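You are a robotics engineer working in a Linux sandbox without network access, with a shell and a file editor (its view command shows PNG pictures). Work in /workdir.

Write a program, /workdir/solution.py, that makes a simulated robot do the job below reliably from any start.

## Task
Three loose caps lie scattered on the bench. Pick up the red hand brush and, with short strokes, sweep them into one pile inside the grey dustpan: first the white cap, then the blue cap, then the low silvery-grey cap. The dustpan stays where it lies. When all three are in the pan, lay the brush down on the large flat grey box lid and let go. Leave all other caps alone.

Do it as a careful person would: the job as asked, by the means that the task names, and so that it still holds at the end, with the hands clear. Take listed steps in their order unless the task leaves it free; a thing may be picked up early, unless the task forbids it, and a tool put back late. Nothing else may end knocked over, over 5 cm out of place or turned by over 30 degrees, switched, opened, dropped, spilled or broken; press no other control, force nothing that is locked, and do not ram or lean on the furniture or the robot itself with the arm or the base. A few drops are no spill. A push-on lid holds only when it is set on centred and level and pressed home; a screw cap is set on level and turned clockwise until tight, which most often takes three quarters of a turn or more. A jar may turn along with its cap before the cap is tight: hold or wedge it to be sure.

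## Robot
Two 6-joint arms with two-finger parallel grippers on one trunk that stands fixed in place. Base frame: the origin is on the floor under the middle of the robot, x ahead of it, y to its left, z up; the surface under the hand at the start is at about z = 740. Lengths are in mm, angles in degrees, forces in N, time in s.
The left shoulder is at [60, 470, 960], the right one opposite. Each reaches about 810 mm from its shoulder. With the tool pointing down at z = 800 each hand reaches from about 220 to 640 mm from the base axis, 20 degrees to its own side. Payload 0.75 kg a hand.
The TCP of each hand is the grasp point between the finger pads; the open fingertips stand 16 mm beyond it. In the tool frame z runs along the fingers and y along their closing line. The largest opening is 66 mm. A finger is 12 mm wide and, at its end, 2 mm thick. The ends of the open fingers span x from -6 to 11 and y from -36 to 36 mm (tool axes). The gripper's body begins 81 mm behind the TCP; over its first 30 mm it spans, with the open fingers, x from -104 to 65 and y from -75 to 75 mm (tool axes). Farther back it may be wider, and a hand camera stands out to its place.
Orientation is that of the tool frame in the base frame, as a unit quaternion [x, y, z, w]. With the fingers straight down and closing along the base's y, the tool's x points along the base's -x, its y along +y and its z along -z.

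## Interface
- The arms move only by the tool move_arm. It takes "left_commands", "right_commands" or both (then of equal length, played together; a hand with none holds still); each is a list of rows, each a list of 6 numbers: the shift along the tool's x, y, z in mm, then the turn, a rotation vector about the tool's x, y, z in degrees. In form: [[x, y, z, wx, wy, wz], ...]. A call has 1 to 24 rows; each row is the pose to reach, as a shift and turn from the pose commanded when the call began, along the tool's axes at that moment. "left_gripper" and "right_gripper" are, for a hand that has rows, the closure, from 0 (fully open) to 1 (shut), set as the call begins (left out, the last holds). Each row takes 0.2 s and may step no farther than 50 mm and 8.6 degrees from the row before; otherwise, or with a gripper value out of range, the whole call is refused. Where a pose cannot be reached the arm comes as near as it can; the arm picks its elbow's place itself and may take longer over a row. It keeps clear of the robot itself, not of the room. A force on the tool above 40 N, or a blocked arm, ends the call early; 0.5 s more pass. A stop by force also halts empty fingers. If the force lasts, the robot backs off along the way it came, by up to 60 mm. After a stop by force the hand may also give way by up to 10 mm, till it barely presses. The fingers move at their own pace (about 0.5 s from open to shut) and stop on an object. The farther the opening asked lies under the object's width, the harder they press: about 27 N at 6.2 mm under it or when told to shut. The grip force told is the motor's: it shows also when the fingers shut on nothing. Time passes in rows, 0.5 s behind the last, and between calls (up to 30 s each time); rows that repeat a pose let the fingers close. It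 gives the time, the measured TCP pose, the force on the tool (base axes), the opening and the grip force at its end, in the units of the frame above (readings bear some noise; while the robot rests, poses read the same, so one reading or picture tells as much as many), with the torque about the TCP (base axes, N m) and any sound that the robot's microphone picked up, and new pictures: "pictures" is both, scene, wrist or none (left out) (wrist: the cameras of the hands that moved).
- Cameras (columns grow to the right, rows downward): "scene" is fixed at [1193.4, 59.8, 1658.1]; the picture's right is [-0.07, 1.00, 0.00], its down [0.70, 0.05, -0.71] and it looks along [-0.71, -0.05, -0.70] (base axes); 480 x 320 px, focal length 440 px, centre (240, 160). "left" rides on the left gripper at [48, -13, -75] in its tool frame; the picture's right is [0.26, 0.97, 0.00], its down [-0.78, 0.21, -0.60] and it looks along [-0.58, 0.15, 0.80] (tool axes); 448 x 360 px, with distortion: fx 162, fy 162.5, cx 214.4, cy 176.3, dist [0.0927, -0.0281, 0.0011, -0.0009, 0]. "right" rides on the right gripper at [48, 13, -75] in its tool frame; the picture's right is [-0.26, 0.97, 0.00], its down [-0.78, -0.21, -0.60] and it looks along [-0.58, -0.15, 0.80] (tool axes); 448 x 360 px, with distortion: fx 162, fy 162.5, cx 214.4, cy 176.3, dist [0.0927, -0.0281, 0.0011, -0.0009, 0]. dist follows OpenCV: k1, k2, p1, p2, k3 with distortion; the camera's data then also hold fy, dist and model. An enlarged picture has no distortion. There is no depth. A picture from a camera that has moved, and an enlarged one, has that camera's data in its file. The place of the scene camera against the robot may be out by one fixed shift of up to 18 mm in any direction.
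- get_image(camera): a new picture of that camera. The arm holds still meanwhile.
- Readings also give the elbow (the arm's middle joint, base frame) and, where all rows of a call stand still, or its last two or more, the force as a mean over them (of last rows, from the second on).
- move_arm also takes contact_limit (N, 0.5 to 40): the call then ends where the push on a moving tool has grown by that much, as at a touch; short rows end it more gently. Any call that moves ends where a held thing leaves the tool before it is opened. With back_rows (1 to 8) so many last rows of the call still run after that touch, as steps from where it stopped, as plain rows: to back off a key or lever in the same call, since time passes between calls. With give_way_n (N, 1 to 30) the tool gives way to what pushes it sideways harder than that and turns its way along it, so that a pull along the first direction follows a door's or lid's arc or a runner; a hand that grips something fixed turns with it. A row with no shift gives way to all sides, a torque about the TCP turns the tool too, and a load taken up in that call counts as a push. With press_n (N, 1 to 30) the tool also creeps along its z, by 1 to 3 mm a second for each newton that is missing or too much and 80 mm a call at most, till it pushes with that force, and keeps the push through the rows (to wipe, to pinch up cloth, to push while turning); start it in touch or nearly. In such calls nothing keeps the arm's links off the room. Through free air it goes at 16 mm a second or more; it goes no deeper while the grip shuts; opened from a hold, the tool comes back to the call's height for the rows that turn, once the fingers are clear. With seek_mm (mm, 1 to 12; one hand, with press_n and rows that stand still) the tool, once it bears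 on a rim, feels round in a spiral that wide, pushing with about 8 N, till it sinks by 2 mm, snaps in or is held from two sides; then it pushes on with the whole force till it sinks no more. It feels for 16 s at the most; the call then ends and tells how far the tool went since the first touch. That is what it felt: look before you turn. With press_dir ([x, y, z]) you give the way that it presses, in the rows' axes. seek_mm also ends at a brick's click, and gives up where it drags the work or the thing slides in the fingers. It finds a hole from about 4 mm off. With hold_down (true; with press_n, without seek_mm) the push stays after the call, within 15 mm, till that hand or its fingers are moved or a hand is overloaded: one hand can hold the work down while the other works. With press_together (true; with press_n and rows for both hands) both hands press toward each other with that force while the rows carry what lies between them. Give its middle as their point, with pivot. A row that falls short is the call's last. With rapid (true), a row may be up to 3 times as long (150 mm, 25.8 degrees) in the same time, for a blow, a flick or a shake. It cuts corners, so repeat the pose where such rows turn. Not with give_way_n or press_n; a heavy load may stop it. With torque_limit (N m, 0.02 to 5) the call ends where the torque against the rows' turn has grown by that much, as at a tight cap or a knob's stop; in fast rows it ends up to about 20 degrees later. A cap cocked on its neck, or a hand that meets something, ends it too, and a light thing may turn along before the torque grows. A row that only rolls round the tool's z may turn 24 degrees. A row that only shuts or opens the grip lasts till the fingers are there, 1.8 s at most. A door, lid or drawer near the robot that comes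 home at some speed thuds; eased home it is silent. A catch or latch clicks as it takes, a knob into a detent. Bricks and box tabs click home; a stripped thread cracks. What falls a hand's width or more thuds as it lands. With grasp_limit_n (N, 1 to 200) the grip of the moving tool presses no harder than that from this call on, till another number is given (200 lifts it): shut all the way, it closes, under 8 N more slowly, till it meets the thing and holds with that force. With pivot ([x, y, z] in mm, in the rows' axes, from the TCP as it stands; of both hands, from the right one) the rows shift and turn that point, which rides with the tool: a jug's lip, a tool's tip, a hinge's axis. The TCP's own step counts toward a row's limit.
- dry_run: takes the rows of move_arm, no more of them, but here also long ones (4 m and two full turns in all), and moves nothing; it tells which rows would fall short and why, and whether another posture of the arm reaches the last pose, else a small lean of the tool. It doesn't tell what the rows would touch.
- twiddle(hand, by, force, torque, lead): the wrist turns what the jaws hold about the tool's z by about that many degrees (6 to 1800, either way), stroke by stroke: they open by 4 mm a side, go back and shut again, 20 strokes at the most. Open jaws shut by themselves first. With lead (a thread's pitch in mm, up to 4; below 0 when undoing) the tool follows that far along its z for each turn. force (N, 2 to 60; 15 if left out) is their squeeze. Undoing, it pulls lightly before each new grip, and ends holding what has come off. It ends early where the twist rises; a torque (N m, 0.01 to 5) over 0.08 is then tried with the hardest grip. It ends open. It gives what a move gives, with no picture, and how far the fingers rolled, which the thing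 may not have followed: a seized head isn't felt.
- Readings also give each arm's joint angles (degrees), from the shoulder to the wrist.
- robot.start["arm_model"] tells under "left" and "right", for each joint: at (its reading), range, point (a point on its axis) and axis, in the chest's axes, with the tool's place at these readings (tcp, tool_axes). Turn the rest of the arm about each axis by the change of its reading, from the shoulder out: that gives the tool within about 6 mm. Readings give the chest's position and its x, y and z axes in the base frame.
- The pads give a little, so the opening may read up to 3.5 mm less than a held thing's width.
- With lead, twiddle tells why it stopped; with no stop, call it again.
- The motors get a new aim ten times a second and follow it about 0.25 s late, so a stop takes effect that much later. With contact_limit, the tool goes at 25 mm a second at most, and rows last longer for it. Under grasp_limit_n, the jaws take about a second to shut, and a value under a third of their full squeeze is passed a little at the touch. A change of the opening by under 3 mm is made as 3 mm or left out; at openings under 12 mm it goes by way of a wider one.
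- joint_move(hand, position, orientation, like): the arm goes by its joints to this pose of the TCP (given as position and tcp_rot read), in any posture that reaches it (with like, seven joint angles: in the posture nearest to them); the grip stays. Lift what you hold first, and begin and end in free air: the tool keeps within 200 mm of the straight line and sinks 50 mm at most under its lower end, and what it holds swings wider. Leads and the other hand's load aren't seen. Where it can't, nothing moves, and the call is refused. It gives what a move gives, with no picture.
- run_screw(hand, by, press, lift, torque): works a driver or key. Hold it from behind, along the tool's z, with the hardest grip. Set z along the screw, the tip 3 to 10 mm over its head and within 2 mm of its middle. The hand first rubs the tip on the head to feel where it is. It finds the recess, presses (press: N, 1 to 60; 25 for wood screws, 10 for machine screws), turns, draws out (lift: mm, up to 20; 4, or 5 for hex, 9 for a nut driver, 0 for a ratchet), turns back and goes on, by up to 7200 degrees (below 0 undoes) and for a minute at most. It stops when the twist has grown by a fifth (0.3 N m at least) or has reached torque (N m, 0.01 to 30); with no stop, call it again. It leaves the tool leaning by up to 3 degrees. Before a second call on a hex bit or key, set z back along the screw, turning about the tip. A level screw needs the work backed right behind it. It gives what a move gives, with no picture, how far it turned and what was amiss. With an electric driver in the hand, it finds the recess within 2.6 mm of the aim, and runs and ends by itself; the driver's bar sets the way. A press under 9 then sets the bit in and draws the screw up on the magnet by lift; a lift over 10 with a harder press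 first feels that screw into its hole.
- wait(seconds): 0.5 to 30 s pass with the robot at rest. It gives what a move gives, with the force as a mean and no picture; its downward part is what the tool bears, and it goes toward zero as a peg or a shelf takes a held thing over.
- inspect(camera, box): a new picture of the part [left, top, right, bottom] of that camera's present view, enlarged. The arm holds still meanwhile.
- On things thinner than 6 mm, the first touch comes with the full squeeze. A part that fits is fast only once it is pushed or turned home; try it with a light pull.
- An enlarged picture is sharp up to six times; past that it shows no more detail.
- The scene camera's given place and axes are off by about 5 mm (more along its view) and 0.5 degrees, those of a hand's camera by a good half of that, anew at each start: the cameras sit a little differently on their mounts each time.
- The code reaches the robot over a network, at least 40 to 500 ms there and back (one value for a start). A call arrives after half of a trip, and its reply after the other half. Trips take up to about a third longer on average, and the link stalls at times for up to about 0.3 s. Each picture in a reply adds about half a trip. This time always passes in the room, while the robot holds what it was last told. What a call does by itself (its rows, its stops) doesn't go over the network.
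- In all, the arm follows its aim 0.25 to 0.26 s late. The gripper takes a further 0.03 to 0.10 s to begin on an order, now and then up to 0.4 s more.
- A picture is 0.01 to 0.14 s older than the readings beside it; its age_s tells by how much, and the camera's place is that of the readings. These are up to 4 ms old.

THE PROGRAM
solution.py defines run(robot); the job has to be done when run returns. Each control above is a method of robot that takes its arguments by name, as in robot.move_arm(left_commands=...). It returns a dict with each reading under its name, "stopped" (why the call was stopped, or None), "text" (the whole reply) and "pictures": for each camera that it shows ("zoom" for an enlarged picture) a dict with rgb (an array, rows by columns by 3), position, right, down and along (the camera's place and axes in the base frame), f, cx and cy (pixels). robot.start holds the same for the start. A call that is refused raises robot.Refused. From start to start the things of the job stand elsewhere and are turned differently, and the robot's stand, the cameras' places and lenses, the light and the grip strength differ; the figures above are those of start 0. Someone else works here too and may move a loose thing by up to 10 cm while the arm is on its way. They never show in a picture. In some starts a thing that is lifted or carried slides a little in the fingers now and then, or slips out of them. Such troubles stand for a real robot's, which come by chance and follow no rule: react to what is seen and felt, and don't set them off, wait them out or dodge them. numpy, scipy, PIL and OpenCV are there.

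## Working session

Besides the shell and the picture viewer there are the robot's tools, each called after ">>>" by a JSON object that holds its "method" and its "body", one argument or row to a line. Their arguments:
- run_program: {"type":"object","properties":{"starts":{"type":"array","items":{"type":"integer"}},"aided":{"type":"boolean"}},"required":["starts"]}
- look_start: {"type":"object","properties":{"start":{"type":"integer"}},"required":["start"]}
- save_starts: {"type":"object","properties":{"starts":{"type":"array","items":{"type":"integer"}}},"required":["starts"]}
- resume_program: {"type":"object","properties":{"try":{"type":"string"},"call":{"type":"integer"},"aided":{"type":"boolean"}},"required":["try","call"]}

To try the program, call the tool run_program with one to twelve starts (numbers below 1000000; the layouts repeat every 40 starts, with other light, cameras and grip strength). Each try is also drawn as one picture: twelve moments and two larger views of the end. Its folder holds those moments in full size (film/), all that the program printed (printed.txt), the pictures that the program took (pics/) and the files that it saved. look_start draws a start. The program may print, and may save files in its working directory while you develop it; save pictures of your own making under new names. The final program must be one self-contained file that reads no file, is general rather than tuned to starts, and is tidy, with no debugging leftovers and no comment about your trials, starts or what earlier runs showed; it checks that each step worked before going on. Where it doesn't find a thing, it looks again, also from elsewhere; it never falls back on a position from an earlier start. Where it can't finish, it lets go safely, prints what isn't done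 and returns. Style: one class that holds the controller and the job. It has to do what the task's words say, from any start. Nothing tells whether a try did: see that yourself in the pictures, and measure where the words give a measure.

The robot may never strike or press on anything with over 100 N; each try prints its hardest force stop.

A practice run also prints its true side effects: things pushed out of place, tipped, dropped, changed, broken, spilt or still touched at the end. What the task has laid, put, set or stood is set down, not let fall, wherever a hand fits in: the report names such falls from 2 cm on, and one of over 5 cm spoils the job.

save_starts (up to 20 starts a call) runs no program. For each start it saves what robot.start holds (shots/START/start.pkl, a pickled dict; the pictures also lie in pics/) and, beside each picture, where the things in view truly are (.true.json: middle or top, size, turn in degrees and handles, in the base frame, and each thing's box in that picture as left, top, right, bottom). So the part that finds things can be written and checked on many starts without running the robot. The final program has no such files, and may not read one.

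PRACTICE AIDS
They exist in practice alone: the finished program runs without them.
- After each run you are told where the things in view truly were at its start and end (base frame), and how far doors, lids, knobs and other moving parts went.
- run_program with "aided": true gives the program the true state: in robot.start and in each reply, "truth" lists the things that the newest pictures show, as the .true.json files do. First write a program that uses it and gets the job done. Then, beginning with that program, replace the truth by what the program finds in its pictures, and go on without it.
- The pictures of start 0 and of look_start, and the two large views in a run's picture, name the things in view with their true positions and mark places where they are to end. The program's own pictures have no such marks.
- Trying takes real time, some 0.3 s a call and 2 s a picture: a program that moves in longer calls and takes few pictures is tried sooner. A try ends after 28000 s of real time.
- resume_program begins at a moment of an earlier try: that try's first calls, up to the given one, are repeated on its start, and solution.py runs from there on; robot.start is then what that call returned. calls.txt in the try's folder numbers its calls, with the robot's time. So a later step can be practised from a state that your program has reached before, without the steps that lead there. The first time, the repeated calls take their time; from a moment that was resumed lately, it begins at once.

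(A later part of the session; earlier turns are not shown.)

```bash
cd /workdir && cat src/a_head.py src/b_move.py
```

```text
"""Sweep three caps into a dustpan with a hand brush, then lay the brush on the box lid.

The hand cameras keep a map of the bench in a Kalman filter, which also learns by how much the
joints differ from their readings. The left hand sweeps: after every stroke it looks at the cap
and plans the rest of the way anew, round the pan if its mouth faces away. The right hand fetches
the brush, brushes far caps within the left hand's reach, and lays the brush on the lid.

Lengths are in mm, angles in radians, poses are 4 x 4 matrices in the base frame. The brush's
frame has its origin on the bristle tips under its middle and x toward its head. The pan's frame
has its origin in the middle of the lip's edge and x into the pan.
"""
from itertools import permutations, product
from types import SimpleNamespace as Record

import cv2
import numpy as np
from scipy.spatial.transform import Rotation

DEG = np.pi / 180
ALL_ROUND = np.arange(0, 360, 4) * DEG

# The arms.
SIDE = {"left": 1.0, "right": -1.0}
UPPER_ARM, UPPER_BEND, FOREARM, HAND = np.hypot(59.55, 300), np.arctan2(59.55, 300), 300.0, 199.7
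REACH, EASY_REACH, LEAST_RADIUS = 596.0, 520.0, 215.0  # of the wrist, from the shoulder
JOINT_LOW = np.array([-170, -100, 8, -100, 12, -162]) * DEG
JOINT_HIGH = np.array([170, 66, 170, 100, 122, 162]) * DEG
JOINT_STOPS = np.array([[-174, -103, 3, -174, -104, -174], [174, 69, 177, 174, 125, 174]]) * DEG
FRICTION = np.array([0.17, 0.58, 0.5, 0.2, 0.22, 0.24]) * DEG  # dead band of each joint
FRICTION_BY_LOAD = np.array([0, 0.075, 0, 0.05, 0.1, 0]) * DEG  # its growth for each N m
SAG = np.array([0, 0.165, 0.09, 0.6, 0.4, 0]) * DEG  # give that the readings show, for each N m
FLEX = np.array([0, -0.03, 0.05, 0.1, 0.7, 0]) * DEG  # give that they don't show
STALL_LOAD, MOST_LOAD = 12.35, 11.9  # N m: under which a shoulder can't rise, and the most it is made to lift
ELBOW_REACH = 576.0  # up to here elbow and wrist can lift the brush without the shoulder
PLATFORM_X, PLATFORM_TOP = 175.0, 833.0  # front and top of the robot's own platform

# The things.
BENCH, BENCH_DEPTH = 740.0, 715.0
DOOR_X, DOOR_Z = 895.0, 829.0  # the door of the machine behind the bench: a cautious first guess, its lower edge
CAPS = {"white": 26.0, "blue": 26.0, "grey": 17.0}  # heights, in the order of sweeping
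CAP_RADIUS = 29.0
PAN_DEPTH, PAN_HALF, PAN_LIP, PAN_LENGTH = 219.0, 122.5, 46.0, 343.0
LID_HALF, LID_HEIGHT = np.array([159.0, 119.0]), 18.0
HANDLE_HEIGHT, HANDLE_RADIUS, TUFT_TIP = 63.0, 11.0, 136.0
BRUSH_WEIGHT, BRUSH_MIDDLE = 2.8, (30, 0, 50)  # N, and where it acts
# The ways in which the brush can rest (on its bristles, either side, its back): height, pitch, roll.
RESTS = [(0, 0, 0), (18, 0, 90 * DEG), (18, 0, -90 * DEG), (69, 3.4 * DEG, np.pi)]

# The work.
TRANSIT = 848.0  # the lowest point of a travelling hand or brush stays above this
GRIP_ALONG, GRIP_HEIGHT, GRIP_TILT = -42.0, 61.0, 40 * DEG  # the handle's end then rests under the camera
WIDTH = {"left": 21.5, "right": 35.7}  # of the brush where each hand takes it
EASY_SWEEP = 730.0  # from the shoulder; the right hand pushes a cap toward the left till it is this near
HOVER = 2.0  # of the bristles over the bench
SOFT_GRIP = 10.0  # N: in such a grip the brush swings by its weight
HEAD_ARM = 142 - GRIP_ALONG  # from the fingers to the end of the head
MOST_SLIDE = 10.0  # once the brush has slid this far in the fingers, it is set down and taken anew
TOPPLING = 25  # pixels: a brush that moves so far in the picture as the fingers open doesn't stand by itself
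DIPPED = 128.0  # the place along the brush of a cap that its tip dips into
RUN_UP, LONGEST = 20.0, 120.0  # of a stroke
LIP_GAP, FLICK_FROM, FLICK_TO = 15.0, -50.0, 16.0  # measured from where the cap meets the lip
OVER_LIP = -19.5  # a cap whose middle is seen deeper than this has surely mounted the lip
# Ways to hold the brush to a cap: quarter turns from its heading to the stroke, place along it, pitch, roll.
# In the last ones its tip dips into the cap and drags it, for places with no room beside the cap.
HOLDS = np.array([(side, along, pitch * DEG, roll * DEG) for side in (1, -1) for roll in (0, 14, -14, 28, -28)
                  for along, pitch in ((25, 3), (60, 3), (92, 3), (116, 3), (116, 14), (120, 25))]
                 + [(side, along, 5.5 * DEG, 0) for side in (1, -1) for along in (60, 92)]
                 + [(side / 3, DIPPED, pitch * DEG, 0) for side in range(-5, 7) for pitch in (18, 28)])
DRAGS = HOLDS[:, 1] == DIPPED
# Rounds of places to look from: position, heading and tilt in degrees of the left hand, then of the right.
SURVEY = [[((380, 330, 1120), 0, 12, (340, -300, 1120), 0, -5),
           ((500, 330, 1090), 0, 25, (440, -330, 1100), 0, 15),
           ((470, 110, 1040), 0, 20, (380, -380, 1080), 70, 5),
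           ((280, 130, 1100), 0, -10, (380, -280, 1000), 90, 20),
           ((340, 170, 1090), 0, -5, (430, -280, 1000), 90, 30),
           ((430, 130, 1000), -90, 30, (380, -330, 1080), -40, 0),
           ((400, 260, 1060), -75, 12, (330, -540, 1100), -20, 0)],
          [((420, 420, 1090), 60, 10, (400, -200, 1050), 40, 10),
           ((380, 150, 1050), -30, 5, (330, -420, 1150), 0, 0),
           ((280, 90, 1050), -20, -10, (430, -330, 1000), 75, 25),
           ((560, 300, 1050), -60, 20, (520, -380, 1050), 50, 20),
           ((330, 450, 1150), 0, 0, (420, -540, 1100), 0, 20)]]
CELL, LEVELS = 2.5, np.array([0, 18, 26, 34, 42, 50, 58, 66])  # of the map of free room
CORNER, CELLS = np.array([-200.0, -1000.0]), (600, 840)

# The filter's state: six numbers for each entry.
SLOT = {name: slice(6 * i, 6 * i + 6) for i, name in enumerate(
    ["left", "right", "left camera", "right camera", "wobble", "bench", "pan", "lid", "brush", *CAPS])}
JOINT_SPREAD = np.array([1.0, 0.45, 0.45, 2.3, 1.4, 2.0]) * DEG
MOUNT_SPREAD = np.array([2.2, 2.2, 3.5, 0.25 * DEG, 0.25 * DEG, 0.25 * DEG])
WOBBLE_SPREAD = np.array([0.15, 0.08, 0.08, 0.25, 0.2, 0.1]) * DEG


def rot_x(a):
    c, s = np.cos(a), np.sin(a)
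    return np.array([[1, 0, 0], [0, c, -s], [0, s, c]])


def rot_y(a):
    c, s = np.cos(a), np.sin(a)
    return np.array([[c, 0, s], [0, 1, 0], [-s, 0, c]])


def rot_z(a):
    c, s = np.cos(a), np.sin(a)
    return np.array([[c, -s, 0], [s, c, 0], [0, 0, 1]])


def frame(position, axes=np.eye(3)):
    pose = np.eye(4)
    pose[:3, :3], pose[:3, 3] = axes, position
    return pose


def place(state):
    """The pose for x, y, z, yaw, pitch, roll."""
    return frame(state[:3], rot_z(state[3]) @ rot_y(state[4]) @ rot_x(state[5]))


def tool(position, heading, tilt, roll=0.0):
    """A tool pose with the fingers pointing down, and forward along the heading by tilt."""
    return frame(position, rot_z(heading) @ rot_x(roll) @ rot_y(np.pi - tilt))


def shifted(pose, by):
    return frame(pose[:3, 3] + by, pose[:3, :3])


def raised(pose, by):
    return shifted(pose, [0, 0, by])


def tipped(pose, angle):
    return pose @ frame([0, 0, 0], rot_y(angle))


def apply(pose, points):
    return np.asarray(points, float) @ pose[:3, :3].T + pose[:3, 3]


def local(pose, points):
    return (np.asarray(points, float) - pose[:3, 3]) @ pose[:3, :3]


def way(angle):
    return np.array([np.cos(angle), np.sin(angle), 0.0])


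def wrap(angle):
    return (angle + np.pi) % (2 * np.pi) - np.pi


def norm(vectors):
    return np.linalg.norm(vectors, axis=-1)


def turn_between(a, b):
    return Rotation.from_matrix(a[:3, :3].T @ b[:3, :3]).as_rotvec()


def grid(low, high, step, z):
    x, y = np.meshgrid(np.arange(low[0], high[0], step), np.arange(low[1], high[1], step), indexing="ij")
    return np.stack([x, y, np.full_like(x, z)], -1).astype(float)


def shoulder(hand):
    return np.array([60, 470 * SIDE[hand], 960])


def from_shoulder(hand, points):
    return norm((points - shoulder(hand))[..., :2])


def wrist(hand, pose):
    """The place of the wrist as seen from the shoulder."""
    return pose[:3, 3] - HAND * pose[:3, 2] - shoulder(hand)


def links(hand, q):
    """The axes of turret, forearm, wrist and tool, and the places of elbow and wrist."""
    mirror = -SIDE[hand]
    turret = rot_z(mirror * q[0])
    fore = turret @ rot_y(q[1] + q[2])
    rolled = fore @ rot_z(mirror * q[3])
    elbow = turret @ rot_y(q[1] + UPPER_BEND)[:, 2] * UPPER_ARM
    return turret, fore, rolled, rolled @ rot_y(q[4]) @ rot_z(mirror * q[5]), elbow, elbow + FOREARM * fore[:, 2]


def forward(hand, q):
    *_, axes, _, centre = links(hand, q)
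    return frame(shoulder(hand) + centre + HAND * axes[:, 2], axes)


def inverse(hand, pose):
    """The joint angles for a pose; beyond reach, those of the stretched arm."""
    mirror, w = -SIDE[hand], wrist(hand, pose)
    azimuth = np.arctan2(w[1], w[0])
    cosine = np.clip((w @ w - UPPER_ARM ** 2 - FOREARM ** 2) / (2 * UPPER_ARM * FOREARM), -1, 1)
    bend = np.arccos(cosine)
    lean = np.arctan2(norm(w[:2]), w[2]) - np.arctan2(FOREARM * np.sin(bend), UPPER_ARM + FOREARM * cosine)
    rest = (rot_z(azimuth) @ rot_y(lean + bend)).T @ pose[:3, :3]
    return np.array([mirror * azimuth, lean - UPPER_BEND, bend + UPPER_BEND,
                     mirror * np.arctan2(rest[1, 2], rest[0, 2]), np.arccos(np.clip(rest[2, 2], -1, 1)),
                     mirror * np.arctan2(rest[2, 1], -rest[2, 0])])


def gravity(hand, q):
    """The torque of the arm's weight about each joint, in N m."""
    turret, fore, rolled, axes, elbow, centre = links(hand, q)
    masses = np.array([0.8, 0.8, 0.9])
    places = np.array([0.6 * elbow, elbow + 150 * fore[:, 2], centre + axes @ [-15, 0, 85]])
    joints = [(turret[:, 2], 0, 0), (turret[:, 1], 0, 0), (turret[:, 1], elbow, 1),
              (-SIDE[hand] * fore[:, 2], elbow, 2), (rolled[:, 1], centre, 2), (-SIDE[hand] * axes[:, 2], centre, 2)]
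    levers = [(axis, masses[first:] @ (places[first:] - pivot)) for axis, pivot, first in joints]
    return 9.81e-3 * np.array([axis[1] * lever[0] - axis[0] * lever[1] for axis, lever in levers])


def shoulder_load(hand, pose, grip, x=0.0, y=0.0):
    """The torque, in N m, with which the shoulder bears arm and brush when the pose is shifted by x and y."""
    wx, wy, wz = wrist(hand, pose).tolist()
    radius = np.maximum(np.hypot(x + wx, y + wy), 1)
    elbow = UPPER_ARM * np.cos(np.arccos(np.minimum(np.hypot(radius, wz) / 605.8, 1)) + np.arctan2(wz, radius))
    weight, moment = 12.75, 8.83 * pose[:3, :3] @ [-15, 0, 85]
    if grip is not None:
        weight += BRUSH_WEIGHT
        moment = moment + BRUSH_WEIGHT * pose[:3, :3] @ (local(grip, BRUSH_MIDDLE) + [0, 0, HAND])
    outward = (float(moment[0]) * (x + wx) + float(moment[1]) * (y + wy)) / radius
    return (8.63 * elbow + weight * radius + outward) / 1000


def platform_gap(point):
    """How far a point 55 mm behind the fingers is from where the robot's platform stops the hand."""
    return point[0] - PLATFORM_X - np.sqrt(np.maximum(0, 68 ** 2 - np.maximum(0, point[2] - PLATFORM_TOP) ** 2))


def reachable(hand, pose, grip=None, load=MOST_LOAD):
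    """Whether the hand can go to a pose and back, with the brush if a grip is given."""
    w, q, corners = wrist(hand, pose), inverse(hand, pose), apply(pose, [(-104, 60, -81), (-104, -60, -81)])
    return bool(norm(w) <= REACH and norm(w[:2]) >= LEAST_RADIUS and (q > JOINT_LOW).all() and (q < JOINT_HIGH).all()
                and platform_gap(pose[:3, 3] - 55 * pose[:3, 2]) > 0 and shoulder_load(hand, pose, grip) < load
                and ((corners[:, 0] > PLATFORM_X + 20) | (corners[:, 2] > PLATFORM_TOP + 12)).all())


def well_within_reach(hand, brush, grip, margin):
    """Whether the hand can hold the brush by this grip even if it stands this far off the given pose."""
    return all(reachable(hand, shifted(brush @ grip, margin * way(a * DEG)), grip) for a in range(0, 360, 90))


def with_wrist(hand, pose, reach, z):
    """The pose, shifted so that the wrist is this far from the shoulder and this high above it."""
    w = wrist(hand, pose)
    return shifted(pose, [*(w[:2] * (np.sqrt(max(reach ** 2 - z ** 2, 1e4)) / norm(w[:2]) - 1)), z - w[2]])


def lifted(hand, pose, by):
    """The pose, raised; by a stretched arm on an arc about the shoulder, the elbow opening a little."""
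    w = wrist(hand, pose)
    reach = min(norm(w + [0, 0, by]), 570) if norm(w) < EASY_REACH else min(norm(w) + by / 30, REACH + 5)
    return with_wrist(hand, pose, reach, w[2] + by)


def unloading(hand, start, rise):
    """Poses by which elbow and wrist lift the brush and turn it aside, so that a stalled shoulder can rise."""
    q, w = inverse(hand, start), wrist(hand, start)
    path = [shifted(start, links(hand, [*q[:2], bend, *q[3:]])[-1] - w)
            for bend in np.linspace(q[2], min(q[2], UPPER_BEND + 32 * DEG), 5)[1:]]
    centre, axes = shoulder(hand) + wrist(hand, path[-1]), start[:3, :3]
    pitch = max(0, rise - path[-1][2, 3] + start[2, 3]) / 3.8 * DEG
    heading = np.arctan2(-axes[0, 1], axes[1, 1])
    aside = wrap(heading - np.arctan2(w[1], w[0]))
    goal = np.copysign(80 * DEG, aside + heading)  # away from the machine ahead, unless that is much farther
    turns = [axes @ rot_y(-part) for part in np.linspace(0, pitch, 5)[1:]]
    turns += [rot_z(part) @ turns[-1] for part in np.linspace(0, goal - aside, 11)[1:]]
    return path + [frame(centre + HAND * turn[:, 2], turn) for turn in turns]


def draw_in(hand, start, goal):
    """Poses by which a stretched arm first raises its shoulder and only then bends its elbow.

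    If it did both at once, the joints' friction would read as a force great enough to stop it.
    """
    last, path = inverse(hand, goal), [start]
    while inverse(hand, path[-1])[1] > last[1] - 0.5 * DEG and len(path) < 13:
        path.append(lifted(hand, start, 32 * len(path)))
    corner = inverse(hand, path[-1])
    count = int(np.ceil(norm(path[-1][:3, 3] - goal[:3, 3]) / 38))
    return path[1:] + [forward(hand, q) for q in np.linspace(corner, last, count + 1)[1:]]


def straight(start, end, mm, degrees, least=1):
    """Poses along the straight line, without its start, in steps of at most mm and degrees."""
    shift, turn = end[:3, 3] - start[:3, 3], turn_between(start, end)
    count = int(np.ceil(max(1, least, norm(shift) / mm, norm(turn) / DEG / degrees)))
    return [frame(start[:3, 3] + t * shift, start[:3, :3] @ Rotation.from_rotvec(t * turn).as_matrix())
            for t in np.arange(1, count + 1) / count]


def swing(hand, start, end):
    """Poses along an arc round the shoulder, on which the hand never turns through its stop."""
    def split(pose):
        w = wrist(hand, pose)
        azimuth, heading = np.arctan2(w[1], w[0]), np.arctan2(-pose[0, 1], pose[1, 1])
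        return np.array([norm(w[:2]), azimuth, w[2], wrap(heading - azimuth)]), rot_z(-heading) @ pose[:3, :3]

    def at(t):
        radius, azimuth, z, heading = a + t * (b - a)
        axes = rot_z(azimuth + heading) @ lean_a @ Rotation.from_rotvec(t * turn).as_matrix()
        return frame(shoulder(hand) + radius * way(azimuth) + [0, 0, z] + HAND * axes[:, 2], axes)
< truncated lines 309-391 >
...polygon = np.array([(middle + SIDE[hand] * column, row) for column, row in corners], np.int32)
    mask = cv2.fillPoly(np.zeros(shape, np.uint8), [polygon], 1)
    mask[:2], mask[:, :2], mask[:, -2:] = 0, 0, 0
    return mask


def project(lens, camera, points):
    """The pixels of points; far outside the picture for those behind or beside the camera."""
    seen = local(camera, points)
    x, y = np.moveaxis(seen[..., :2] / np.maximum(seen[..., 2:], 1e-3), -1, 0)
    k1, k2, p1, p2, k3 = lens.dist
    r2 = np.minimum(x * x + y * y, 3.2)
    gain = 1 + r2 * (k1 + r2 * (k2 + r2 * k3))
    x, y = np.clip(x, -3, 3), np.clip(y, -3, 3)
    bent = [x * gain + 2 * p1 * x * y + p2 * (r2 + 2 * x * x), y * gain + p1 * (r2 + 2 * y * y) + 2 * p2 * x * y]
    return np.stack(bent, -1) * lens.focal + lens.centre


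def sample(image, pixels):
    """The picture's values at an array of pixels, rows by columns by 2."""
    return cv2.remap(image, pixels.astype(np.float32), None, cv2.INTER_LINEAR, borderMode=cv2.BORDER_REPLICATE)


def grazed(vertices, direction, eye):
    """The two vertices on the outline of a convex prism, each with its outward direction."""
    side = np.cross(direction, vertices.mean(0) - eye)
    side /= norm(side)
    bearing = ((vertices - eye) @ side) / ((vertices - eye) @ np.cross(side, direction))
    return (vertices[bearing.argmax()], side), (vertices[bearing.argmin()], -side)


def brush_edges(eye):
    angles = np.arange(0, 360, 20) * DEG
    round_ = HANDLE_RADIUS * np.column_stack([0 * angles, np.cos(angles), np.sin(angles)]) + [0, 0, HANDLE_HEIGHT]
    block = np.array(list(product([0], [-17.5, 17.5], [52, 64])))
    axis, edges, bare = np.array([1.0, 0, 0]), [], eye[2] > 52 - 0.8 * abs(eye[1])
    for section, first, last, count in ((round_, -125, -40, 10), (block, -15, 100, 12)):
        edges += [(p + first * axis, p + last * axis, out, count) for p, out in grazed(section, axis, eye)
                  if eye[2] > 20 or section is round_ or (p[1] * eye[1] > 1500 and out[2] > 0)]
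    butt = np.array([(-142, 0, HANDLE_HEIGHT), *(round_ - 132 * axis)])
    for end, sign in ((butt, -1), (block * [1, 0.7, 1] + 141 * axis, 1))[:1 + bare]:
        across = np.cross(axis, end.mean(0) - eye)
        across /= norm(across)
        p, out = max(grazed(end, across, eye), key=lambda found: sign * found[1][0])
        p = p - across * ((p - end.mean(0)) @ across)
        edges.append((p - 3 * across, p + 3 * across, out, 5))
    return edges


def pan_edges(eye):
    edges = [((0, -116, 0.5), (0, 116, 0.5), (1, 0, 0), 24), ((PAN_LIP, -108, 5), (PAN_LIP, 108, 5), (-1, 0, 0), 22)]
    if eye[0] < 170:
        edges.append(((216, -100, 3), (216, 100, 3), (1, 0, 0), 10))
    if eye[0] > 270:
        edges.append(((219, -112, 0), (219, 112, 0), (-1, 0, 0), 10))
    for side in (1, -1):
        edges.append(((4, 121 * side, 2), (30, 121 * side, 4), (0, -side, 0), 6))
        if eye[1] * side < 60:
            edges.append(((70, 120 * side, 3), (190, 120 * side, 3), (0, side, 0), 6))
        if eye[1] * side > 180:
            edges.append(((70, 122 * side, 0), (210, 122 * side, 0), (0, -side, 0), 6))
    return edges


def lid_edges(_eye):
    edges = []
    for axis, side in product((0, 1), (1, -1)):
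        out, along = side * np.eye(3)[axis], np.eye(3)[1 - axis] * (LID_HALF[1 - axis] - 20)
        middle = out * (LID_HALF[axis] - 1) + [0, 0, LID_HEIGHT - 1]
        edges.append((middle - along, middle + along, out, 14))
    return edges


def bench_edges(_eye):
    return [((15, 0, 0), (650, 0, 0), (0, 1, 0), 36), ((0, -15, 0), (0, -1000, 0), (-1, 0, 0), 44)]


# For an eye at a place in the thing's frame: its edges as start, end, way to the darker (for the
# brush: less red) side and number of samples. The bench's origin is its near left corner.
EDGES = {"brush": brush_edges, "pan": pan_edges, "lid": lid_edges, "bench": bench_edges}


def edge_samples(name, eye):
    """Points on a thing's edges, with the edge's direction and the way to its darker side at each."""
    edges = EDGES[name](eye)
    counts = [edge[3] for edge in edges]
    along = np.array([np.subtract(end, start) for start, end, _, _ in edges], float)
    return (np.concatenate([np.linspace(start, end, count) for start, end, _, count in edges]),
            np.repeat(along / norm(along)[:, None], counts, 0), np.repeat([edge[2] for edge in edges], counts, 0))


def ring_response(image, free, step):
    """How well the edges of a plan view agree with a cap's circle round each place, up to 1."""
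    image = cv2.GaussianBlur(image, (0, 0), 0.6)
    gx, gy = np.gradient(image, axis=0), np.gradient(image, axis=1)
    xx, yy, xy = (gx * gx).mean(-1), (gy * gy).mean(-1), (gx * gy).mean(-1)
    weight = free / (xx + yy + 0.012 ** 2)
    offsets = grid((-36, -36), (37, 37), step, 0)
    ring = np.exp(-0.5 * ((norm(offsets) - CAP_RADIUS + 0.5) / 2) ** 2)
    ring, twice = ring / ring.sum(), 2 * np.arctan2(offsets[..., 1], offsets[..., 0])
    return sum(cv2.filter2D((part * weight).astype(np.float32), -1, ring * wave, borderType=cv2.BORDER_CONSTANT)
               for part, wave in ((xx - yy, np.cos(twice)), (2 * xy, np.sin(twice))))


def peaks(score, least, apart, most):
    """The indices of the best local maxima above least."""
    found = np.argwhere((score >= cv2.dilate(score, np.ones((2 * apart + 1,) * 2))) & (score > least))
    return sorted(map(tuple, found), key=lambda index: -score[index])[:most]


class Sweeper:
    """The controller and the job. InterruptedError ends a step that went wrong, RuntimeError the job."""

    def __init__(self, robot):
        self.robot, self.reply = robot, robot.start
        self.state = np.zeros(6 * len(SLOT))
        self.cov = np.zeros((len(self.state),) * 2)
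        self.found, self.lens = set(), {}
        self.sent, self.bias = {}, {}  # the pose last commanded, and what each joint has fallen short of it
        for hand in SIDE:
            self.reset(hand, 0, JOINT_SPREAD)
            self.reset(hand + " camera", 0, MOUNT_SPREAD)
            self.rebase(hand)
        self.reset("wobble", 0, WOBBLE_SPREAD)
        self.holder, self.grip = None, None  # the hand with the brush, and its pose in the brush's frame
        self.seats, self.casts = [], []  # how each picture showed the brush in the left hand, and its colour cast
        self.doors = [DOOR_X]  # how far ahead each picture showed the machine's door
        self.pan_age, self.route, self.stroke = 0, None, None
        self.doubts, self.stuck = np.zeros(len(HOLDS)), set()  # each hold's added price; hands that found no stroke
        self.slack = 0  # mm taken off the brush's margins where they leave no way
        self.swept, self.laid = [], False

    # ---------------------------------------------------------------- moving

    def reading(self, hand):
        return frame(self.reply[hand + "_position"], Rotation.from_quat(self.reply[hand + "_tcp_rot"]).as_matrix())

    def opening(self, hand):
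        return self.reply[hand + "_gripper_width"]

    def held(self, hand):
        """The hand's grip on the brush, if it has the brush."""
        return self.grip if self.holder == hand else None

    def pose(self, hand):
        """Where the tool truly is."""
        q = inverse(hand, self.reading(hand))
        return forward(hand, q + self.state[SLOT[hand]] + FLEX * gravity(hand, q))

    def rebase(self, hand):
        """At the start and after a stop, the command is the pose that holds the arm where it is."""
        q = inverse(hand, self.reading(hand))
        self.sent[hand], self.bias[hand] = forward(hand, q - 0.75 * SAG * gravity(hand, q)), np.zeros(6)

    def anchor(self, hand):
        """After a row that fell short the command is unknown; a small move by the joints gives a known one."""
        pose = raised(forward(hand, np.clip(inverse(hand, self.reading(hand)), JOINT_LOW, JOINT_HIGH)), 15)
        try:
            self.reply = self.robot.joint_move(hand=hand, position=pose[:3, 3].tolist(),
                                               orientation=Rotation.from_matrix(pose[:3, :3]).as_quat().tolist(),
                                               like=self.reply[hand + "_joint angles"])
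        except self.robot.Refused:
            return
        if self.reply["stopped"]:
            self.rebase(hand)
        else:
            self.sent[hand] = pose

    def play(self, paths, pictures=False, **options):
        """Command these poses, one to a row."""
        count = max(map(len, paths.values()))
        paths = {hand: path + path[-1:] * (count - len(path)) for hand, path in paths.items()}
        for first in range(0, count, 24):
            call = dict(options)
            for hand, path in paths.items():
                start, part = self.sent[hand], path[first:first + 24]
                call[hand + "_commands"] = [[*local(start, pose[:3, 3]).tolist(),
                                             *(turn_between(start, pose) / DEG).tolist()] for pose in part]
            if pictures and first + 24 >= count:
                call["pictures"] = "wrist"
            self.reply = self.robot.move_arm(**call)
            stopped, short = self.reply["stopped"], "out of reach" in self.reply["text"]
            for hand, path in paths.items():
                self.sent[hand] = path[first:first + 24][-1]
                if stopped or short:
                    self.rebase(hand)
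                if short:
                    self.anchor(hand)
            if self.holder and self.opening(self.holder) < 8:
                self.note_fall()
                raise InterruptedError("the brush left the hand")
            if stopped or short:
                raise InterruptedError(stopped or "a pose was out of reach")

    def move(self, paths, touching=False, **options):
        """Take the tools through these true poses, leading each joint by its sag and friction."""
        mm, degrees = (149, 25) if options.get("rapid") else (49, 8.5)
        rows, ends = {}, {}
        for hand, path in paths.items():
            q, bias = inverse(hand, self.reading(hand)), self.bias[hand]
            load = gravity(hand, q)
            band = FRICTION + FRICTION_BY_LOAD * abs(load)
            pull = np.clip((inverse(hand, self.sent[hand]) + SAG * load + bias - q) / band, -1, 1)
            rows[hand] = [self.sent[hand]]
            for pose in path:
                aim = np.clip(inverse(hand, pose), JOINT_LOW - 2 * DEG, JOINT_HIGH + 2 * DEG)
                load = gravity(hand, aim)
                aim -= self.state[SLOT[hand]] + FLEX * load
                pull = np.clip(pull + (aim - q) / (0.08 * DEG), -1, 1)
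                if len(rows[hand]) == 1:
                    tensed = forward(hand, q - SAG * gravity(hand, q) - bias + 0.9 * pull * band)
                    rows[hand] += straight(rows[hand][-1], tensed, mm, degrees)
                led = np.clip(aim - SAG * load - bias + pull * (FRICTION + FRICTION_BY_LOAD * abs(load)), *JOINT_STOPS)
                spare = STALL_LOAD - shoulder_load(hand, pose, self.held(hand))
                slowed = 1 if options.get("rapid") else (q[1] - aim[1]) / DEG / max(0.8, 2.6 * spare)
                rows[hand] += straight(rows[hand][-1], forward(hand, led), mm, degrees, slowed)
                q = aim
            ends[hand] = q, abs(pull) > 0.99
        self.play({hand: poses[1:] for hand, poses in rows.items()}, **options)
        for hand, (aim, sliding) in ends.items():
            miss = inverse(hand, self.reading(hand)) - aim
            if not touching and abs(miss).max() < 2.5 * DEG:
                self.bias[hand] = np.clip(self.bias[hand] + 0.5 * sliding * np.clip(miss, -0.01, 0.01), -0.02, 0.02)

    def relax(self, hand):
        """Take the strain out of the arm, so that it stays where it is when the fingers let go."""
        q = inverse(hand, self.reading(hand))
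        self.play({hand: straight(self.sent[hand], forward(hand, q - SAG * gravity(hand, q)), 12, 3)}, pictures=True)

    def set_grip(self, hand, opening, force=200, pictures=False):
        closure = {hand + "_gripper": float(1 - opening / 66)}
        self.play({hand: [self.sent[hand]] * 3}, pictures, grasp_limit_n=force, **closure)

    def aloft(self, hand, pose):
        """The pose, raised so far that hand and brush pass over everything on the bench."""
        points = np.array([(0, 36, 16), (0, -36, 16), (65, 0, -70), (30, 75, -81), (30, -75, -81)], float)
        if self.holder == hand:
            points = np.vstack([points, local(self.grip, body_points(self.grip, 0)[:, :3])])
        return lifted(hand, pose, max(0, TRANSIT - apply(pose, points)[:, 2].min()))

    def descent(self, hand, pose):
        """Poses from high over a pose down to it, the last steps short."""
        top = self.aloft(hand, pose)[2, 3] - pose[2, 3]
        return [lifted(hand, pose, z) for z in (130, 100, 70, 44, 24, 10) if z < top] + [pose]

    def flight(self, hand, target):
        """Poses that lead straight up, and then over to high above the target."""
        start, end = self.pose(hand), self.aloft(hand, target)
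        heavy = self.holder == hand and shoulder_load(hand, start, self.grip) > MOST_LOAD + 0.1
        rise = min(75, self.aloft(hand, start)[2, 3] - start[2, 3] - 25)
        first = unloading(hand, start, rise) if heavy and norm(wrist(hand, start)) < ELBOW_REACH + 14 else []
        start = first[-1] if first else start
        top = self.aloft(hand, start)
        rise, near, far = top[2, 3] - start[2, 3], wrist(hand, end), wrist(hand, top)
        if norm(wrist(hand, start)) > EASY_REACH and norm(near) < norm(far) + 3:
            top = with_wrist(hand, top, max(norm(near) - 3, EASY_REACH), max(near[2], far[2]))
            lift = draw_in(hand, start, top)
        elif rise > 15:
            lift = [lifted(hand, start, by) for by in np.linspace(0, rise, int(rise / 36) + 2)[1:]] + [top]
        else:
            lift = []
        path = lift + [self.aloft(hand, pose) for pose in swing(hand, top, end)]
        return first + [shifted(pose, [min(0, self.door_gap(pose, self.held(hand)) - 28), 0, 0]) for pose in path]

    def door_gap(self, pose, grip):
        """How far a hand in this pose, with the brush if a grip is given, stays from the machine's door."""
        ends = [(0, 0, 16)] if grip is None else local(grip, [(146, 0, 64), (140, 0, 0), (-146, 0, 64)])
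        return np.median(self.doors) - apply(pose, ends)[:, 0].max()

    def fly(self, hand, target, **options):
        """Fly to high above the target, once the other hand is out of the way."""
        self.rest("left" if hand == "right" else "right")
        self.move({hand: self.flight(hand, target)}, **options)

    def rest(self, hand):
        target = tool([330, 540 * SIDE[hand], 1100], 20 * DEG * SIDE[hand], 0)
        if norm(self.pose(hand)[:3, 3] - target[:3, 3]) > 60:
            self.move({hand: self.flight(hand, target)})
```

```bash
cd /workdir && ./build.sh dbg && cat src/f_job.py
```

```text
1809 ../dev/main.py

    # ---------------------------------------------------------------- handling the brush

    def note_fall(self):
        """The brush is no longer in the hand; the map keeps only a rough idea of where it went."""
        self.note_brush(self.pose(self.holder) @ np.linalg.inv(self.grip), BENCH)
        self.found.discard("brush")

    def note_brush(self, pose, z):
        self.guess("brush", [*pose[:2, 3], z, np.arctan2(pose[1, 0], pose[0, 0]), 0, 0])
        self.holder = None

    def footprint(self):
        """The level frame on the bench or lid under the brush's handle, with x toward its head."""
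        *_, z, yaw, _, roll = self.state[SLOT["brush"]]
        z -= min(RESTS, key=lambda rest: abs(rest[2] - roll))[0]
        x, y, _ = apply(self.pose_of("brush"), (0, 0, HANDLE_HEIGHT))
        return frame([x, y, BENCH if z < BENCH + 9 else z], rot_z(yaw))

    def clasp(self, hand, grip, width, opening=66, force=200, run_in=0):
        """Shut the fingers on the brush where it is at least this wide, from this pose over its footprint."""
        if self.opening(hand) < 60:
            self.set_grip(hand, 66)
        in_place = self.check_brush(hand)
        self.found.discard("brush")
        if not in_place:
            raise InterruptedError("the brush isn't where it was")
        target = self.footprint() @ grip
        ready = target @ frame([0, 0, -run_in])
        self.fly(hand, ready, **{hand + "_gripper": 1 - opening / 66})
        self.move({hand: self.descent(hand, ready) + straight(ready, target, 10, 5)})
        self.set_grip(hand, 0, force)
        if not width - 7 < self.opening(hand) < 42:
            self.set_grip(hand, 66)
            raise InterruptedError("the grip missed the brush")
        return target

    def take(self, hand, grip):
        """Pick the standing brush up: with the left hand by its handle, with the right by its head."""
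        target = self.clasp(hand, raised(eased(hand, grip), 3), WIDTH[hand])
        if self.opening(hand) < WIDTH[hand] - 0.8:  # the brush lies behind the pads, where it can roll
            self.set_grip(hand, WIDTH[hand] + 18)
            self.move({hand: [raised(target, 6)]})
            self.set_grip(hand, 0)
        self.holder, self.grip, self.seats = hand, grip, [(0, 0)]
        if grip[2, 1]:  # the brush follows a sideways lean of the pads by half
            self.grip = frame(grip[:3, 3], rot_x(-np.arctan(grip[2, 1] / grip[1, 1]) / 2) @ grip[:3, :3])
        self.loosen(hand, 2 * WOBBLE_SPREAD)
        self.move({hand: self.flight(hand, target)})
        if hand == "left":
            self.settle()

    def settle(self):
        """Ease the left hand's grip for a moment, so that the head sinks till the butt rests under the camera."""
        self.set_grip("left", 0, SOFT_GRIP)
        self.play({"left": [self.sent["left"]] * 2}, pictures=True, grasp_limit_n=200, left_gripper=1.0)
        self.seats = []
        self.note_seat(self.view_of("left"))

    def touch_down(self, hand, target):
        """Lower the brush step by step, in a soft grip that lets it swing level, till the bench bears it.

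        The hand then stays behind. The right hand also feels the push; the left one's camera sees the head lift.
        """
        watched = hand == "left"
        height, pitch, lags, forces = 11 + watched * self.seat()[1], 0, [], []
        self.move({hand: self.descent(hand, lifted(hand, target, 2 * height + 8))}, touching=True)
        self.set_grip(hand, 0, SOFT_GRIP)
        while height > -25 and pitch > -2 * DEG:
            pose = lifted(hand, target, height)
            self.move({hand: [pose] * 2}, touching=True, pictures=watched)
            if watched:
                self.seats = []
                self.note_seat(self.view_of(hand))
                pitch = self.seat()[0] - np.arcsin((self.pose(hand) @ np.linalg.inv(self.grip))[2, 0])
            lags.append(self.pose(hand)[2, 3] - pose[2, 3])
            forces.append(self.reply[hand + "_wrist_force"][2])
            if pitch < 3 * DEG and lags[-1] - min(lags[0], 0) > (4.5 if lags[-1] > lags[-2:][0] + 3 else 9):
                break
            if not watched and forces[-1] > max(np.median(forces), 2) + 5:
                break
            height -= np.clip(140 * pitch, 5, 12)
        if pitch < -2 * DEG:
            self.move({hand: [lifted(hand, self.pose(hand), min(-30 * pitch, 4))]}, touching=True)

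    def put(self, pose):
        """Stand the brush on its bristles in this pose, and let go."""
        hand, target = self.holder, pose @ eased(self.holder, self.grip)
        self.fly(hand, target)
        self.touch_down(hand, target)
        self.let_go(pose, by_head=hand == "right")

    def red_column(self, hand):
        """The column in which the newest picture shows the brush, just beyond the fingertips."""
        weights = (self.view_of(hand).red[70:150] > 0.25).sum(0) + 1e-6
        return np.average(np.arange(len(weights)), weights=weights)

    def let_go(self, pose, opening=66, run_out=0, by_head=False):
        """Open the fingers on the brush, which stands in this pose, and lift the hand off it.

        If the head follows a finger as it opens, the brush is toppling; that finger pushes it back upright.
        """
        hand, width = self.holder, self.opening(self.holder)
        self.relax(hand)
        self.note_brush(pose, pose[2, 3])
        held = self.red_column(hand)
        for pushes_left in (3, 2, 1, 0):
            self.set_grip(hand, width + 5)
            self.set_grip(hand, opening, pictures=by_head)
            lean = self.red_column(hand) - held if by_head else 0
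            if abs(lean) < TOPPLING or not pushes_left:
                break
            self.move({hand: [self.pose(hand) @ frame([0, -5 * np.sign(lean), 0])] * 2}, touching=True)
        if run_out:
            self.move({hand: [self.pose(hand) @ frame([0, 0, -run_out])]})
        self.move({hand: self.flight(hand, self.pose(hand))})
        self.found.add("brush")

    def get_brush(self, hand):
        """Bring the brush into this hand for sweeping, well seated."""
        if self.holder == "left" and self.seat()[0] < -4 * DEG:
            self.settle()
        if self.holder == hand == "left" and (self.seat()[1] > MOST_SLIDE or abs(self.seat()[0]) > 12 * DEG):
            self.put_aside()
        for _ in range(5):
            if self.holder == hand and self.grip is GRIP[hand]:
                return
            if not self.holder:
                self.stand_brush()
            if not self.holder and self.can_take(hand, GRIP[hand]):
                self.take(hand, GRIP[hand])
            else:
                self.hand_to(hand, [GRIP[hand]])
        raise InterruptedError(f"the brush didn't come into the {hand} hand")

    def put_aside(self):
        brush = self.pose(self.holder) @ np.linalg.inv(self.grip)
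        spot = self.free_spot([(self.holder, self.grip)], brush)
        if spot is not None:
            self.put(spot)

    def can_take(self, hand, grip, opening=66):
        brush, body = self.footprint(), body_points(grip, opening)[-6:]
        points = apply(brush, body[:, :3])
        room = self.terrain().room[level_at(points[:, 2]), cells_at(points)] - body[:, 3]
        return room.min() > 0 and well_within_reach(hand, brush, grip, 5)

    def stand_brush(self):
        """Make sure that the brush is on the map and stands on its bristles."""
        rolled = False
        for _ in range(7):
            if not self.known("brush"):
                self.find_brush()
            roll = self.state[SLOT["brush"]][5]
            if not roll:
                return
            rolled = roll != np.pi and not rolled and self.roll_over(np.sign(roll))
            if not rolled:
                self.hang_and_lay()
        raise RuntimeError("the brush doesn't stay on its bristles")

    def roll_over(self, side):
        """Roll the brush from its side onto its back where it lies, if a hand has room for that."""
        for along, tilt, hand, facing in product((-80, -112), (0, 15, -15), SIDE, (1, -1)):
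            grips = rolling(along, side, facing, tilt * DEG)
            path = [self.footprint() @ grip for grip in grips]
            turns = np.ptp([inverse(hand, pose) for pose in path], axis=0)
            if turns.max() < 150 * DEG and all(self.can_take(hand, grip, 44) for grip in grips[::7]):
                self.clasp(hand, grips[0], WIDTH["left"], opening=44, run_in=25)
                self.holder, self.grip = hand, pinch(along, HANDLE_HEIGHT, facing, tilt * DEG, -side * 135 * DEG)
                try:
                    self.move({hand: path}, touching=True)
                finally:
                    if self.holder:
                        self.let_go(self.footprint(), 44, run_out=30)
                self.found.discard("brush")
                return True
        return False

    def plan_laying(self):
        """A hand, its pinch on the lying brush's handle and on the hanging brush, a spot, and the way down to it."""
        roll = self.state[SLOT["brush"]][5]
        side, flip = round(np.sin(roll)), -1 if roll else 1
        z, height, last_tilt = (15, 22, 20) if side else (13 if roll else HANDLE_HEIGHT - 3, HANDLE_HEIGHT + 4, 45)
        near = self.footprint() @ frame([0, 0, 0], rot_z(np.pi * (flip < 0)))
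        for lean, along, hand, facing in product((0, 25, -25, 40, -40), (-112, -80, -128), SIDE, (1, -1)):
            grips = [pinch(along, z + abs(lean) / 7, facing, tilt * DEG, lean * DEG)
                     for tilt in (0, 20, 35, 48, -20, -35, -50)]
            grip = next((grip for grip in grips if self.can_take(hand, grip, 34)), None)
            if grip is None:
                continue
            arc = [(rot_y(pitch) @ [along - TUFT_TIP, 0, height], tilt)
                   for pitch, tilt in np.linspace((68, 45), (0, last_tilt), 16) * DEG]
            laying = [pinch(TUFT_TIP + at[0], at[2], flip * facing, tilt) for at, tilt in arc]
            uses = [rolling(-80, -side, f, 0)[::7] for f in (1, -1)] if side else [[GRIP[hand]], [HEAD_GRIPS[0]]]
            for use in uses:
                spot = self.free_spot([(hand, pose) for pose in laying[::15] + use], near, 80 if side else 40)
                if spot is not None:
                    return Record(hand=hand, grip=grip, hanging=pinch(along, HANDLE_HEIGHT, flip * facing, 90 * DEG),
                                  upright=pinch(along, z, facing, 0), spot=spot, opening=44 if side else 66,
                                  path=[spot @ pose for pose in laying])
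        raise RuntimeError("no hand reaches the brush")

    def hang_and_lay(self):
        """Lift the brush by its handle, so that it hangs, and lay it down where there is room.

        From its back or its bristles it comes onto its bristles, from its side onto the other side.
        """
        plan = self.plan_laying()
        hand = plan.hand
        start = self.clasp(hand, plan.grip, WIDTH["left"], 44, SOFT_GRIP, run_in=25 * abs(plan.grip[2, 1]))
        self.holder, self.grip = hand, plan.hanging
        upright = self.footprint() @ plan.upright

        def carry():
            reach = np.clip(norm(wrist(hand, start)), 380, 480)
            self.move({hand: self.flight(hand, with_wrist(hand, upright, reach, 0))})
            self.set_grip(hand, 0)
            self.fly(hand, plan.path[0])
            self.move({hand: self.descent(hand, plan.path[0]) + plan.path}, touching=True)
            self.let_go(plan.spot, plan.opening)

        self.persist(carry, lambda: not self.holder, 4)
        self.found.discard("brush")

    def hand_to(self, hand, grips):
        """Stand the brush where this hand can take it by one of these grips."""
        if self.holder:
            brush, givers = self.pose(self.holder) @ np.linalg.inv(self.grip), [(self.holder, self.grip)]
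        else:
            brush, givers = self.pose_of("brush"), [("left", GRIP["left"]), *(("right", grip) for grip in HEAD_GRIPS)]
            givers = [giver for giver in givers if self.can_take(*giver)]
        for giver, grip in product(givers[:6], grips[:6]):
            spot = self.free_spot([giver, (hand, grip)], brush)
            if spot is not None:
                if not self.holder:
                    self.take(*giver)
                self.put(spot)
                return
        if self.holder:
            raise RuntimeError(f"the brush can't be brought within reach of the {hand} hand")
        self.hang_and_lay()

    def lid_spot(self, grip):
        """The pose nearest the lid's middle in which the right hand can stand the brush by this grip."""
        lid, options = self.pose_of("lid"), []
        for x, y, heading in product(range(-60, 61, 15), range(-45, 46, 15), np.arange(0, 360, 15) * DEG):
            pose = frame([x, y, LID_HEIGHT], rot_z(heading))
            margin = (LID_HALF - abs(apply(pose, [(-142, 0, 0), (-25, 0, 0), (142, 0, 0)])[:, :2])).min(1)
            if margin[1:].min() > 8:
                options.append((np.hypot(x, y) + 0.6 * max(0, 20 - margin[0]), lid @ pose))
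        for _, pose in sorted(options, key=lambda option: option[0]):
            if well_within_reach("right", pose, grip, 8):
                return pose
        return None

    def find_lid(self):
        points, tried = list(product(np.linspace(-159, 159, 4), (-119, 0, 119), [LID_HEIGHT + 3])), []
        for _ in range(3):
            view = self.look("right", apply(self.pose_of("lid"), points), tried=tried)
            if view is not None and view.seen["lid"]:
                return
        self.found.discard("lid")
        self.survey()

    def lay_brush(self):
        """One step toward having the brush on the lid; sets laid once it is seen there."""
        if self.holder == "right" and self.lid_spot(self.grip) is not None:
            self.put(self.lid_spot(self.grip))
            return
        if not self.holder:
            if not self.known("brush") or local(self.pose_of("lid"), self.spot_of("brush"))[2] > 9:
                self.laid = self.brush_on_lid()
                if self.laid:
                    return
            self.stand_brush()
            self.find_lid()
            grips = [grip for grip in HEAD_GRIPS if self.can_take("right", grip)][:10]
            prices = [np.inf if spot is None else 3 * rank + norm((spot[:3, 3] - self.spot_of("lid"))[:2])
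                      for rank, spot in enumerate(map(self.lid_spot, grips))]
            if np.isfinite(prices).any():
                self.take("right", grips[np.argmin(prices)])
                return
        self.hand_to("right", [grip for grip in HEAD_GRIPS if self.lid_spot(grip) is not None])

    def brush_on_lid(self):
        self.find_brush()
        self.find_lid()
        points = local(self.pose_of("lid"), apply(self.pose_of("brush"), [(-25, 0, 57), (125, 0, 57)]))
        return bool((abs(points[:, :2]) < LID_HALF).all())

    # ---------------------------------------------------------------- sweeping

    def stroke_pose(self, name, stroke, at, seat=(0, 0)):
        """The tool's pose when a stroke has carried the cap this far."""
        cap, (pitch, slide) = stroke.start * [1, 1, 0] + at * way(stroke.direction), seat
        brush = shifted(brush_at_cap(stroke.direction, stroke.hold, CAPS[name]), cap)
        tip = apply(brush, (TUFT_TIP, 0, 0))
        floor = 3.0 * (self.in_pan(apply(brush, (stroke.hold[1], 0, 0)), 10) or self.edge_room(tip) < 0)
        return raised(tipped(brush @ self.grip, -pitch), HOVER + floor + slide)

    def sweep_stroke(self, name, stroke):
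        """One stroke. The lip catches a slow cap, so the cap is set before it and then flicked over."""
        hand, length, flick = self.holder, stroke.length, stroke.mounts and stroke.gap < LIP_GAP + 10
        if stroke.mounts:
            slant = np.cos(stroke.direction - self.state[SLOT["pan"]][3])
            length = stroke.gap + FLICK_TO / slant if flick else stroke.gap - LIP_GAP
        self.fly(hand, self.stroke_pose(name, stroke, -stroke.run_up, self.seat()), pictures=True)
        self.note_seat(self.view_of(hand))
        if self.seat()[1] > MOST_SLIDE + 3:
            return
        steps = np.linspace(-stroke.run_up, length + 7 * stroke.drags, int(np.ceil((length + stroke.run_up) / 22)) + 1)
        push = [self.stroke_pose(name, stroke, at, self.seat()) for at in steps]
        back = self.stroke_pose(name, stroke, length - 10 * (not stroke.drags), self.seat())
        if flick:
            self.move({hand: self.descent(hand, push[0])}, touching=True)
        self.guess(name, [*(stroke.start + length * way(stroke.direction)), 0, 0, 0])
        self.stroke = stroke
        if flick:
            self.move({hand: push[-1:]}, touching=True, rapid=True)
        else:
            self.move({hand: self.descent(hand, push[0]) + push + [push[-1], raised(back, 4)]}, touching=True)

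    def sweep_step(self):
        """Look at the next cap and give it one stroke; it counts as swept while it is seen in the pile."""
        name = next(name for name in CAPS if name not in self.swept)
        margin = {"left": np.inf, None: 55, "right": 0}[self.holder]
        hand = "right" if self.for_right_hand(name, 0 if "left" in self.stuck else margin) else "left"
        hand = "left" if "right" in self.stuck else hand
        self.get_brush(hand)
        self.find_cap(name)
        if self.pan_age > 5:
            self.find_pan("left")
            self.find_cap(name)
        if self.stroke:
            self.learn(self.stroke, self.spot_of(name))
        self.stroke = None
        if hand == "right" and not self.for_right_hand(name, 0):
            return
        self.get_brush(hand)
        stroke = self.next_stroke(name)
        if stroke:
            self.stuck.clear()
            self.sweep_stroke(name, stroke)
        elif np.isfinite(self.pile_price(self.spot_of(name))):
            self.swept = [cap for cap in self.swept if self.in_pan(self.spot_of(cap), PAN_LIP)] + [name]
            self.slack = 0
        elif hand == "left" and not self.for_right_hand(name, 0) and self.slack < 6:
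            self.slack, self.route, self.pan_age = self.slack + 3, None, np.inf
            for other in [cap for cap in CAPS if cap not in (name, *self.swept)]:
                self.find_cap(other)
        else:
            self.stuck.add(hand)
            if len(self.stuck) > self.for_right_hand(name, 0):
                raise RuntimeError(f"the brush can't take the {name} cap to the pan's mouth")

    def for_right_hand(self, name, margin):
        cap = self.spot_of(name)
        return from_shoulder("left", cap) > EASY_SWEEP + margin and from_shoulder("right", cap) < EASY_SWEEP + 30

    # ---------------------------------------------------------------- the job

    def persist(self, step, done, tries):
        """Repeat a step till done; a step that was interrupted is taken up from the state it left."""
        mishaps = 0
        for _ in range(tries):
            try:
                step()
            except InterruptedError as mishap:
                print("trying again:", mishap)
                mishaps += 1
                if mishaps > 8:
                    break
            if done():
                return
        raise RuntimeError("too many tries")

    def withdraw(self):
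        """Set down the brush if a hand still has it, and take both hands away."""
        if self.holder:
            self.put_aside()
        for hand in SIDE:
            self.rest(hand)

    def work(self):
        try:
            self.persist(self.survey, lambda: len(self.found) >= len(EDGES) + len(CAPS), 2)
            for count in range(len(CAPS)):
                self.persist(self.sweep_step, lambda: len(self.swept) > count, 60)
            self.persist(self.lay_brush, lambda: self.laid, 14)
        except (RuntimeError, ValueError, self.robot.Refused) as trouble:
            undone = [f"the {name} cap isn't in the pan" for name in CAPS if name not in self.swept]
            print(f"stopping: {trouble}; not done:", ", ".join(undone + ["the brush isn't on the lid"]))
        for _ in range(3):
            try:
                return self.withdraw()
            except (InterruptedError, self.robot.Refused) as trouble:
                print("the hands haven't withdrawn yet:", trouble)


def run(robot):
    Sweeper(robot).work()
```

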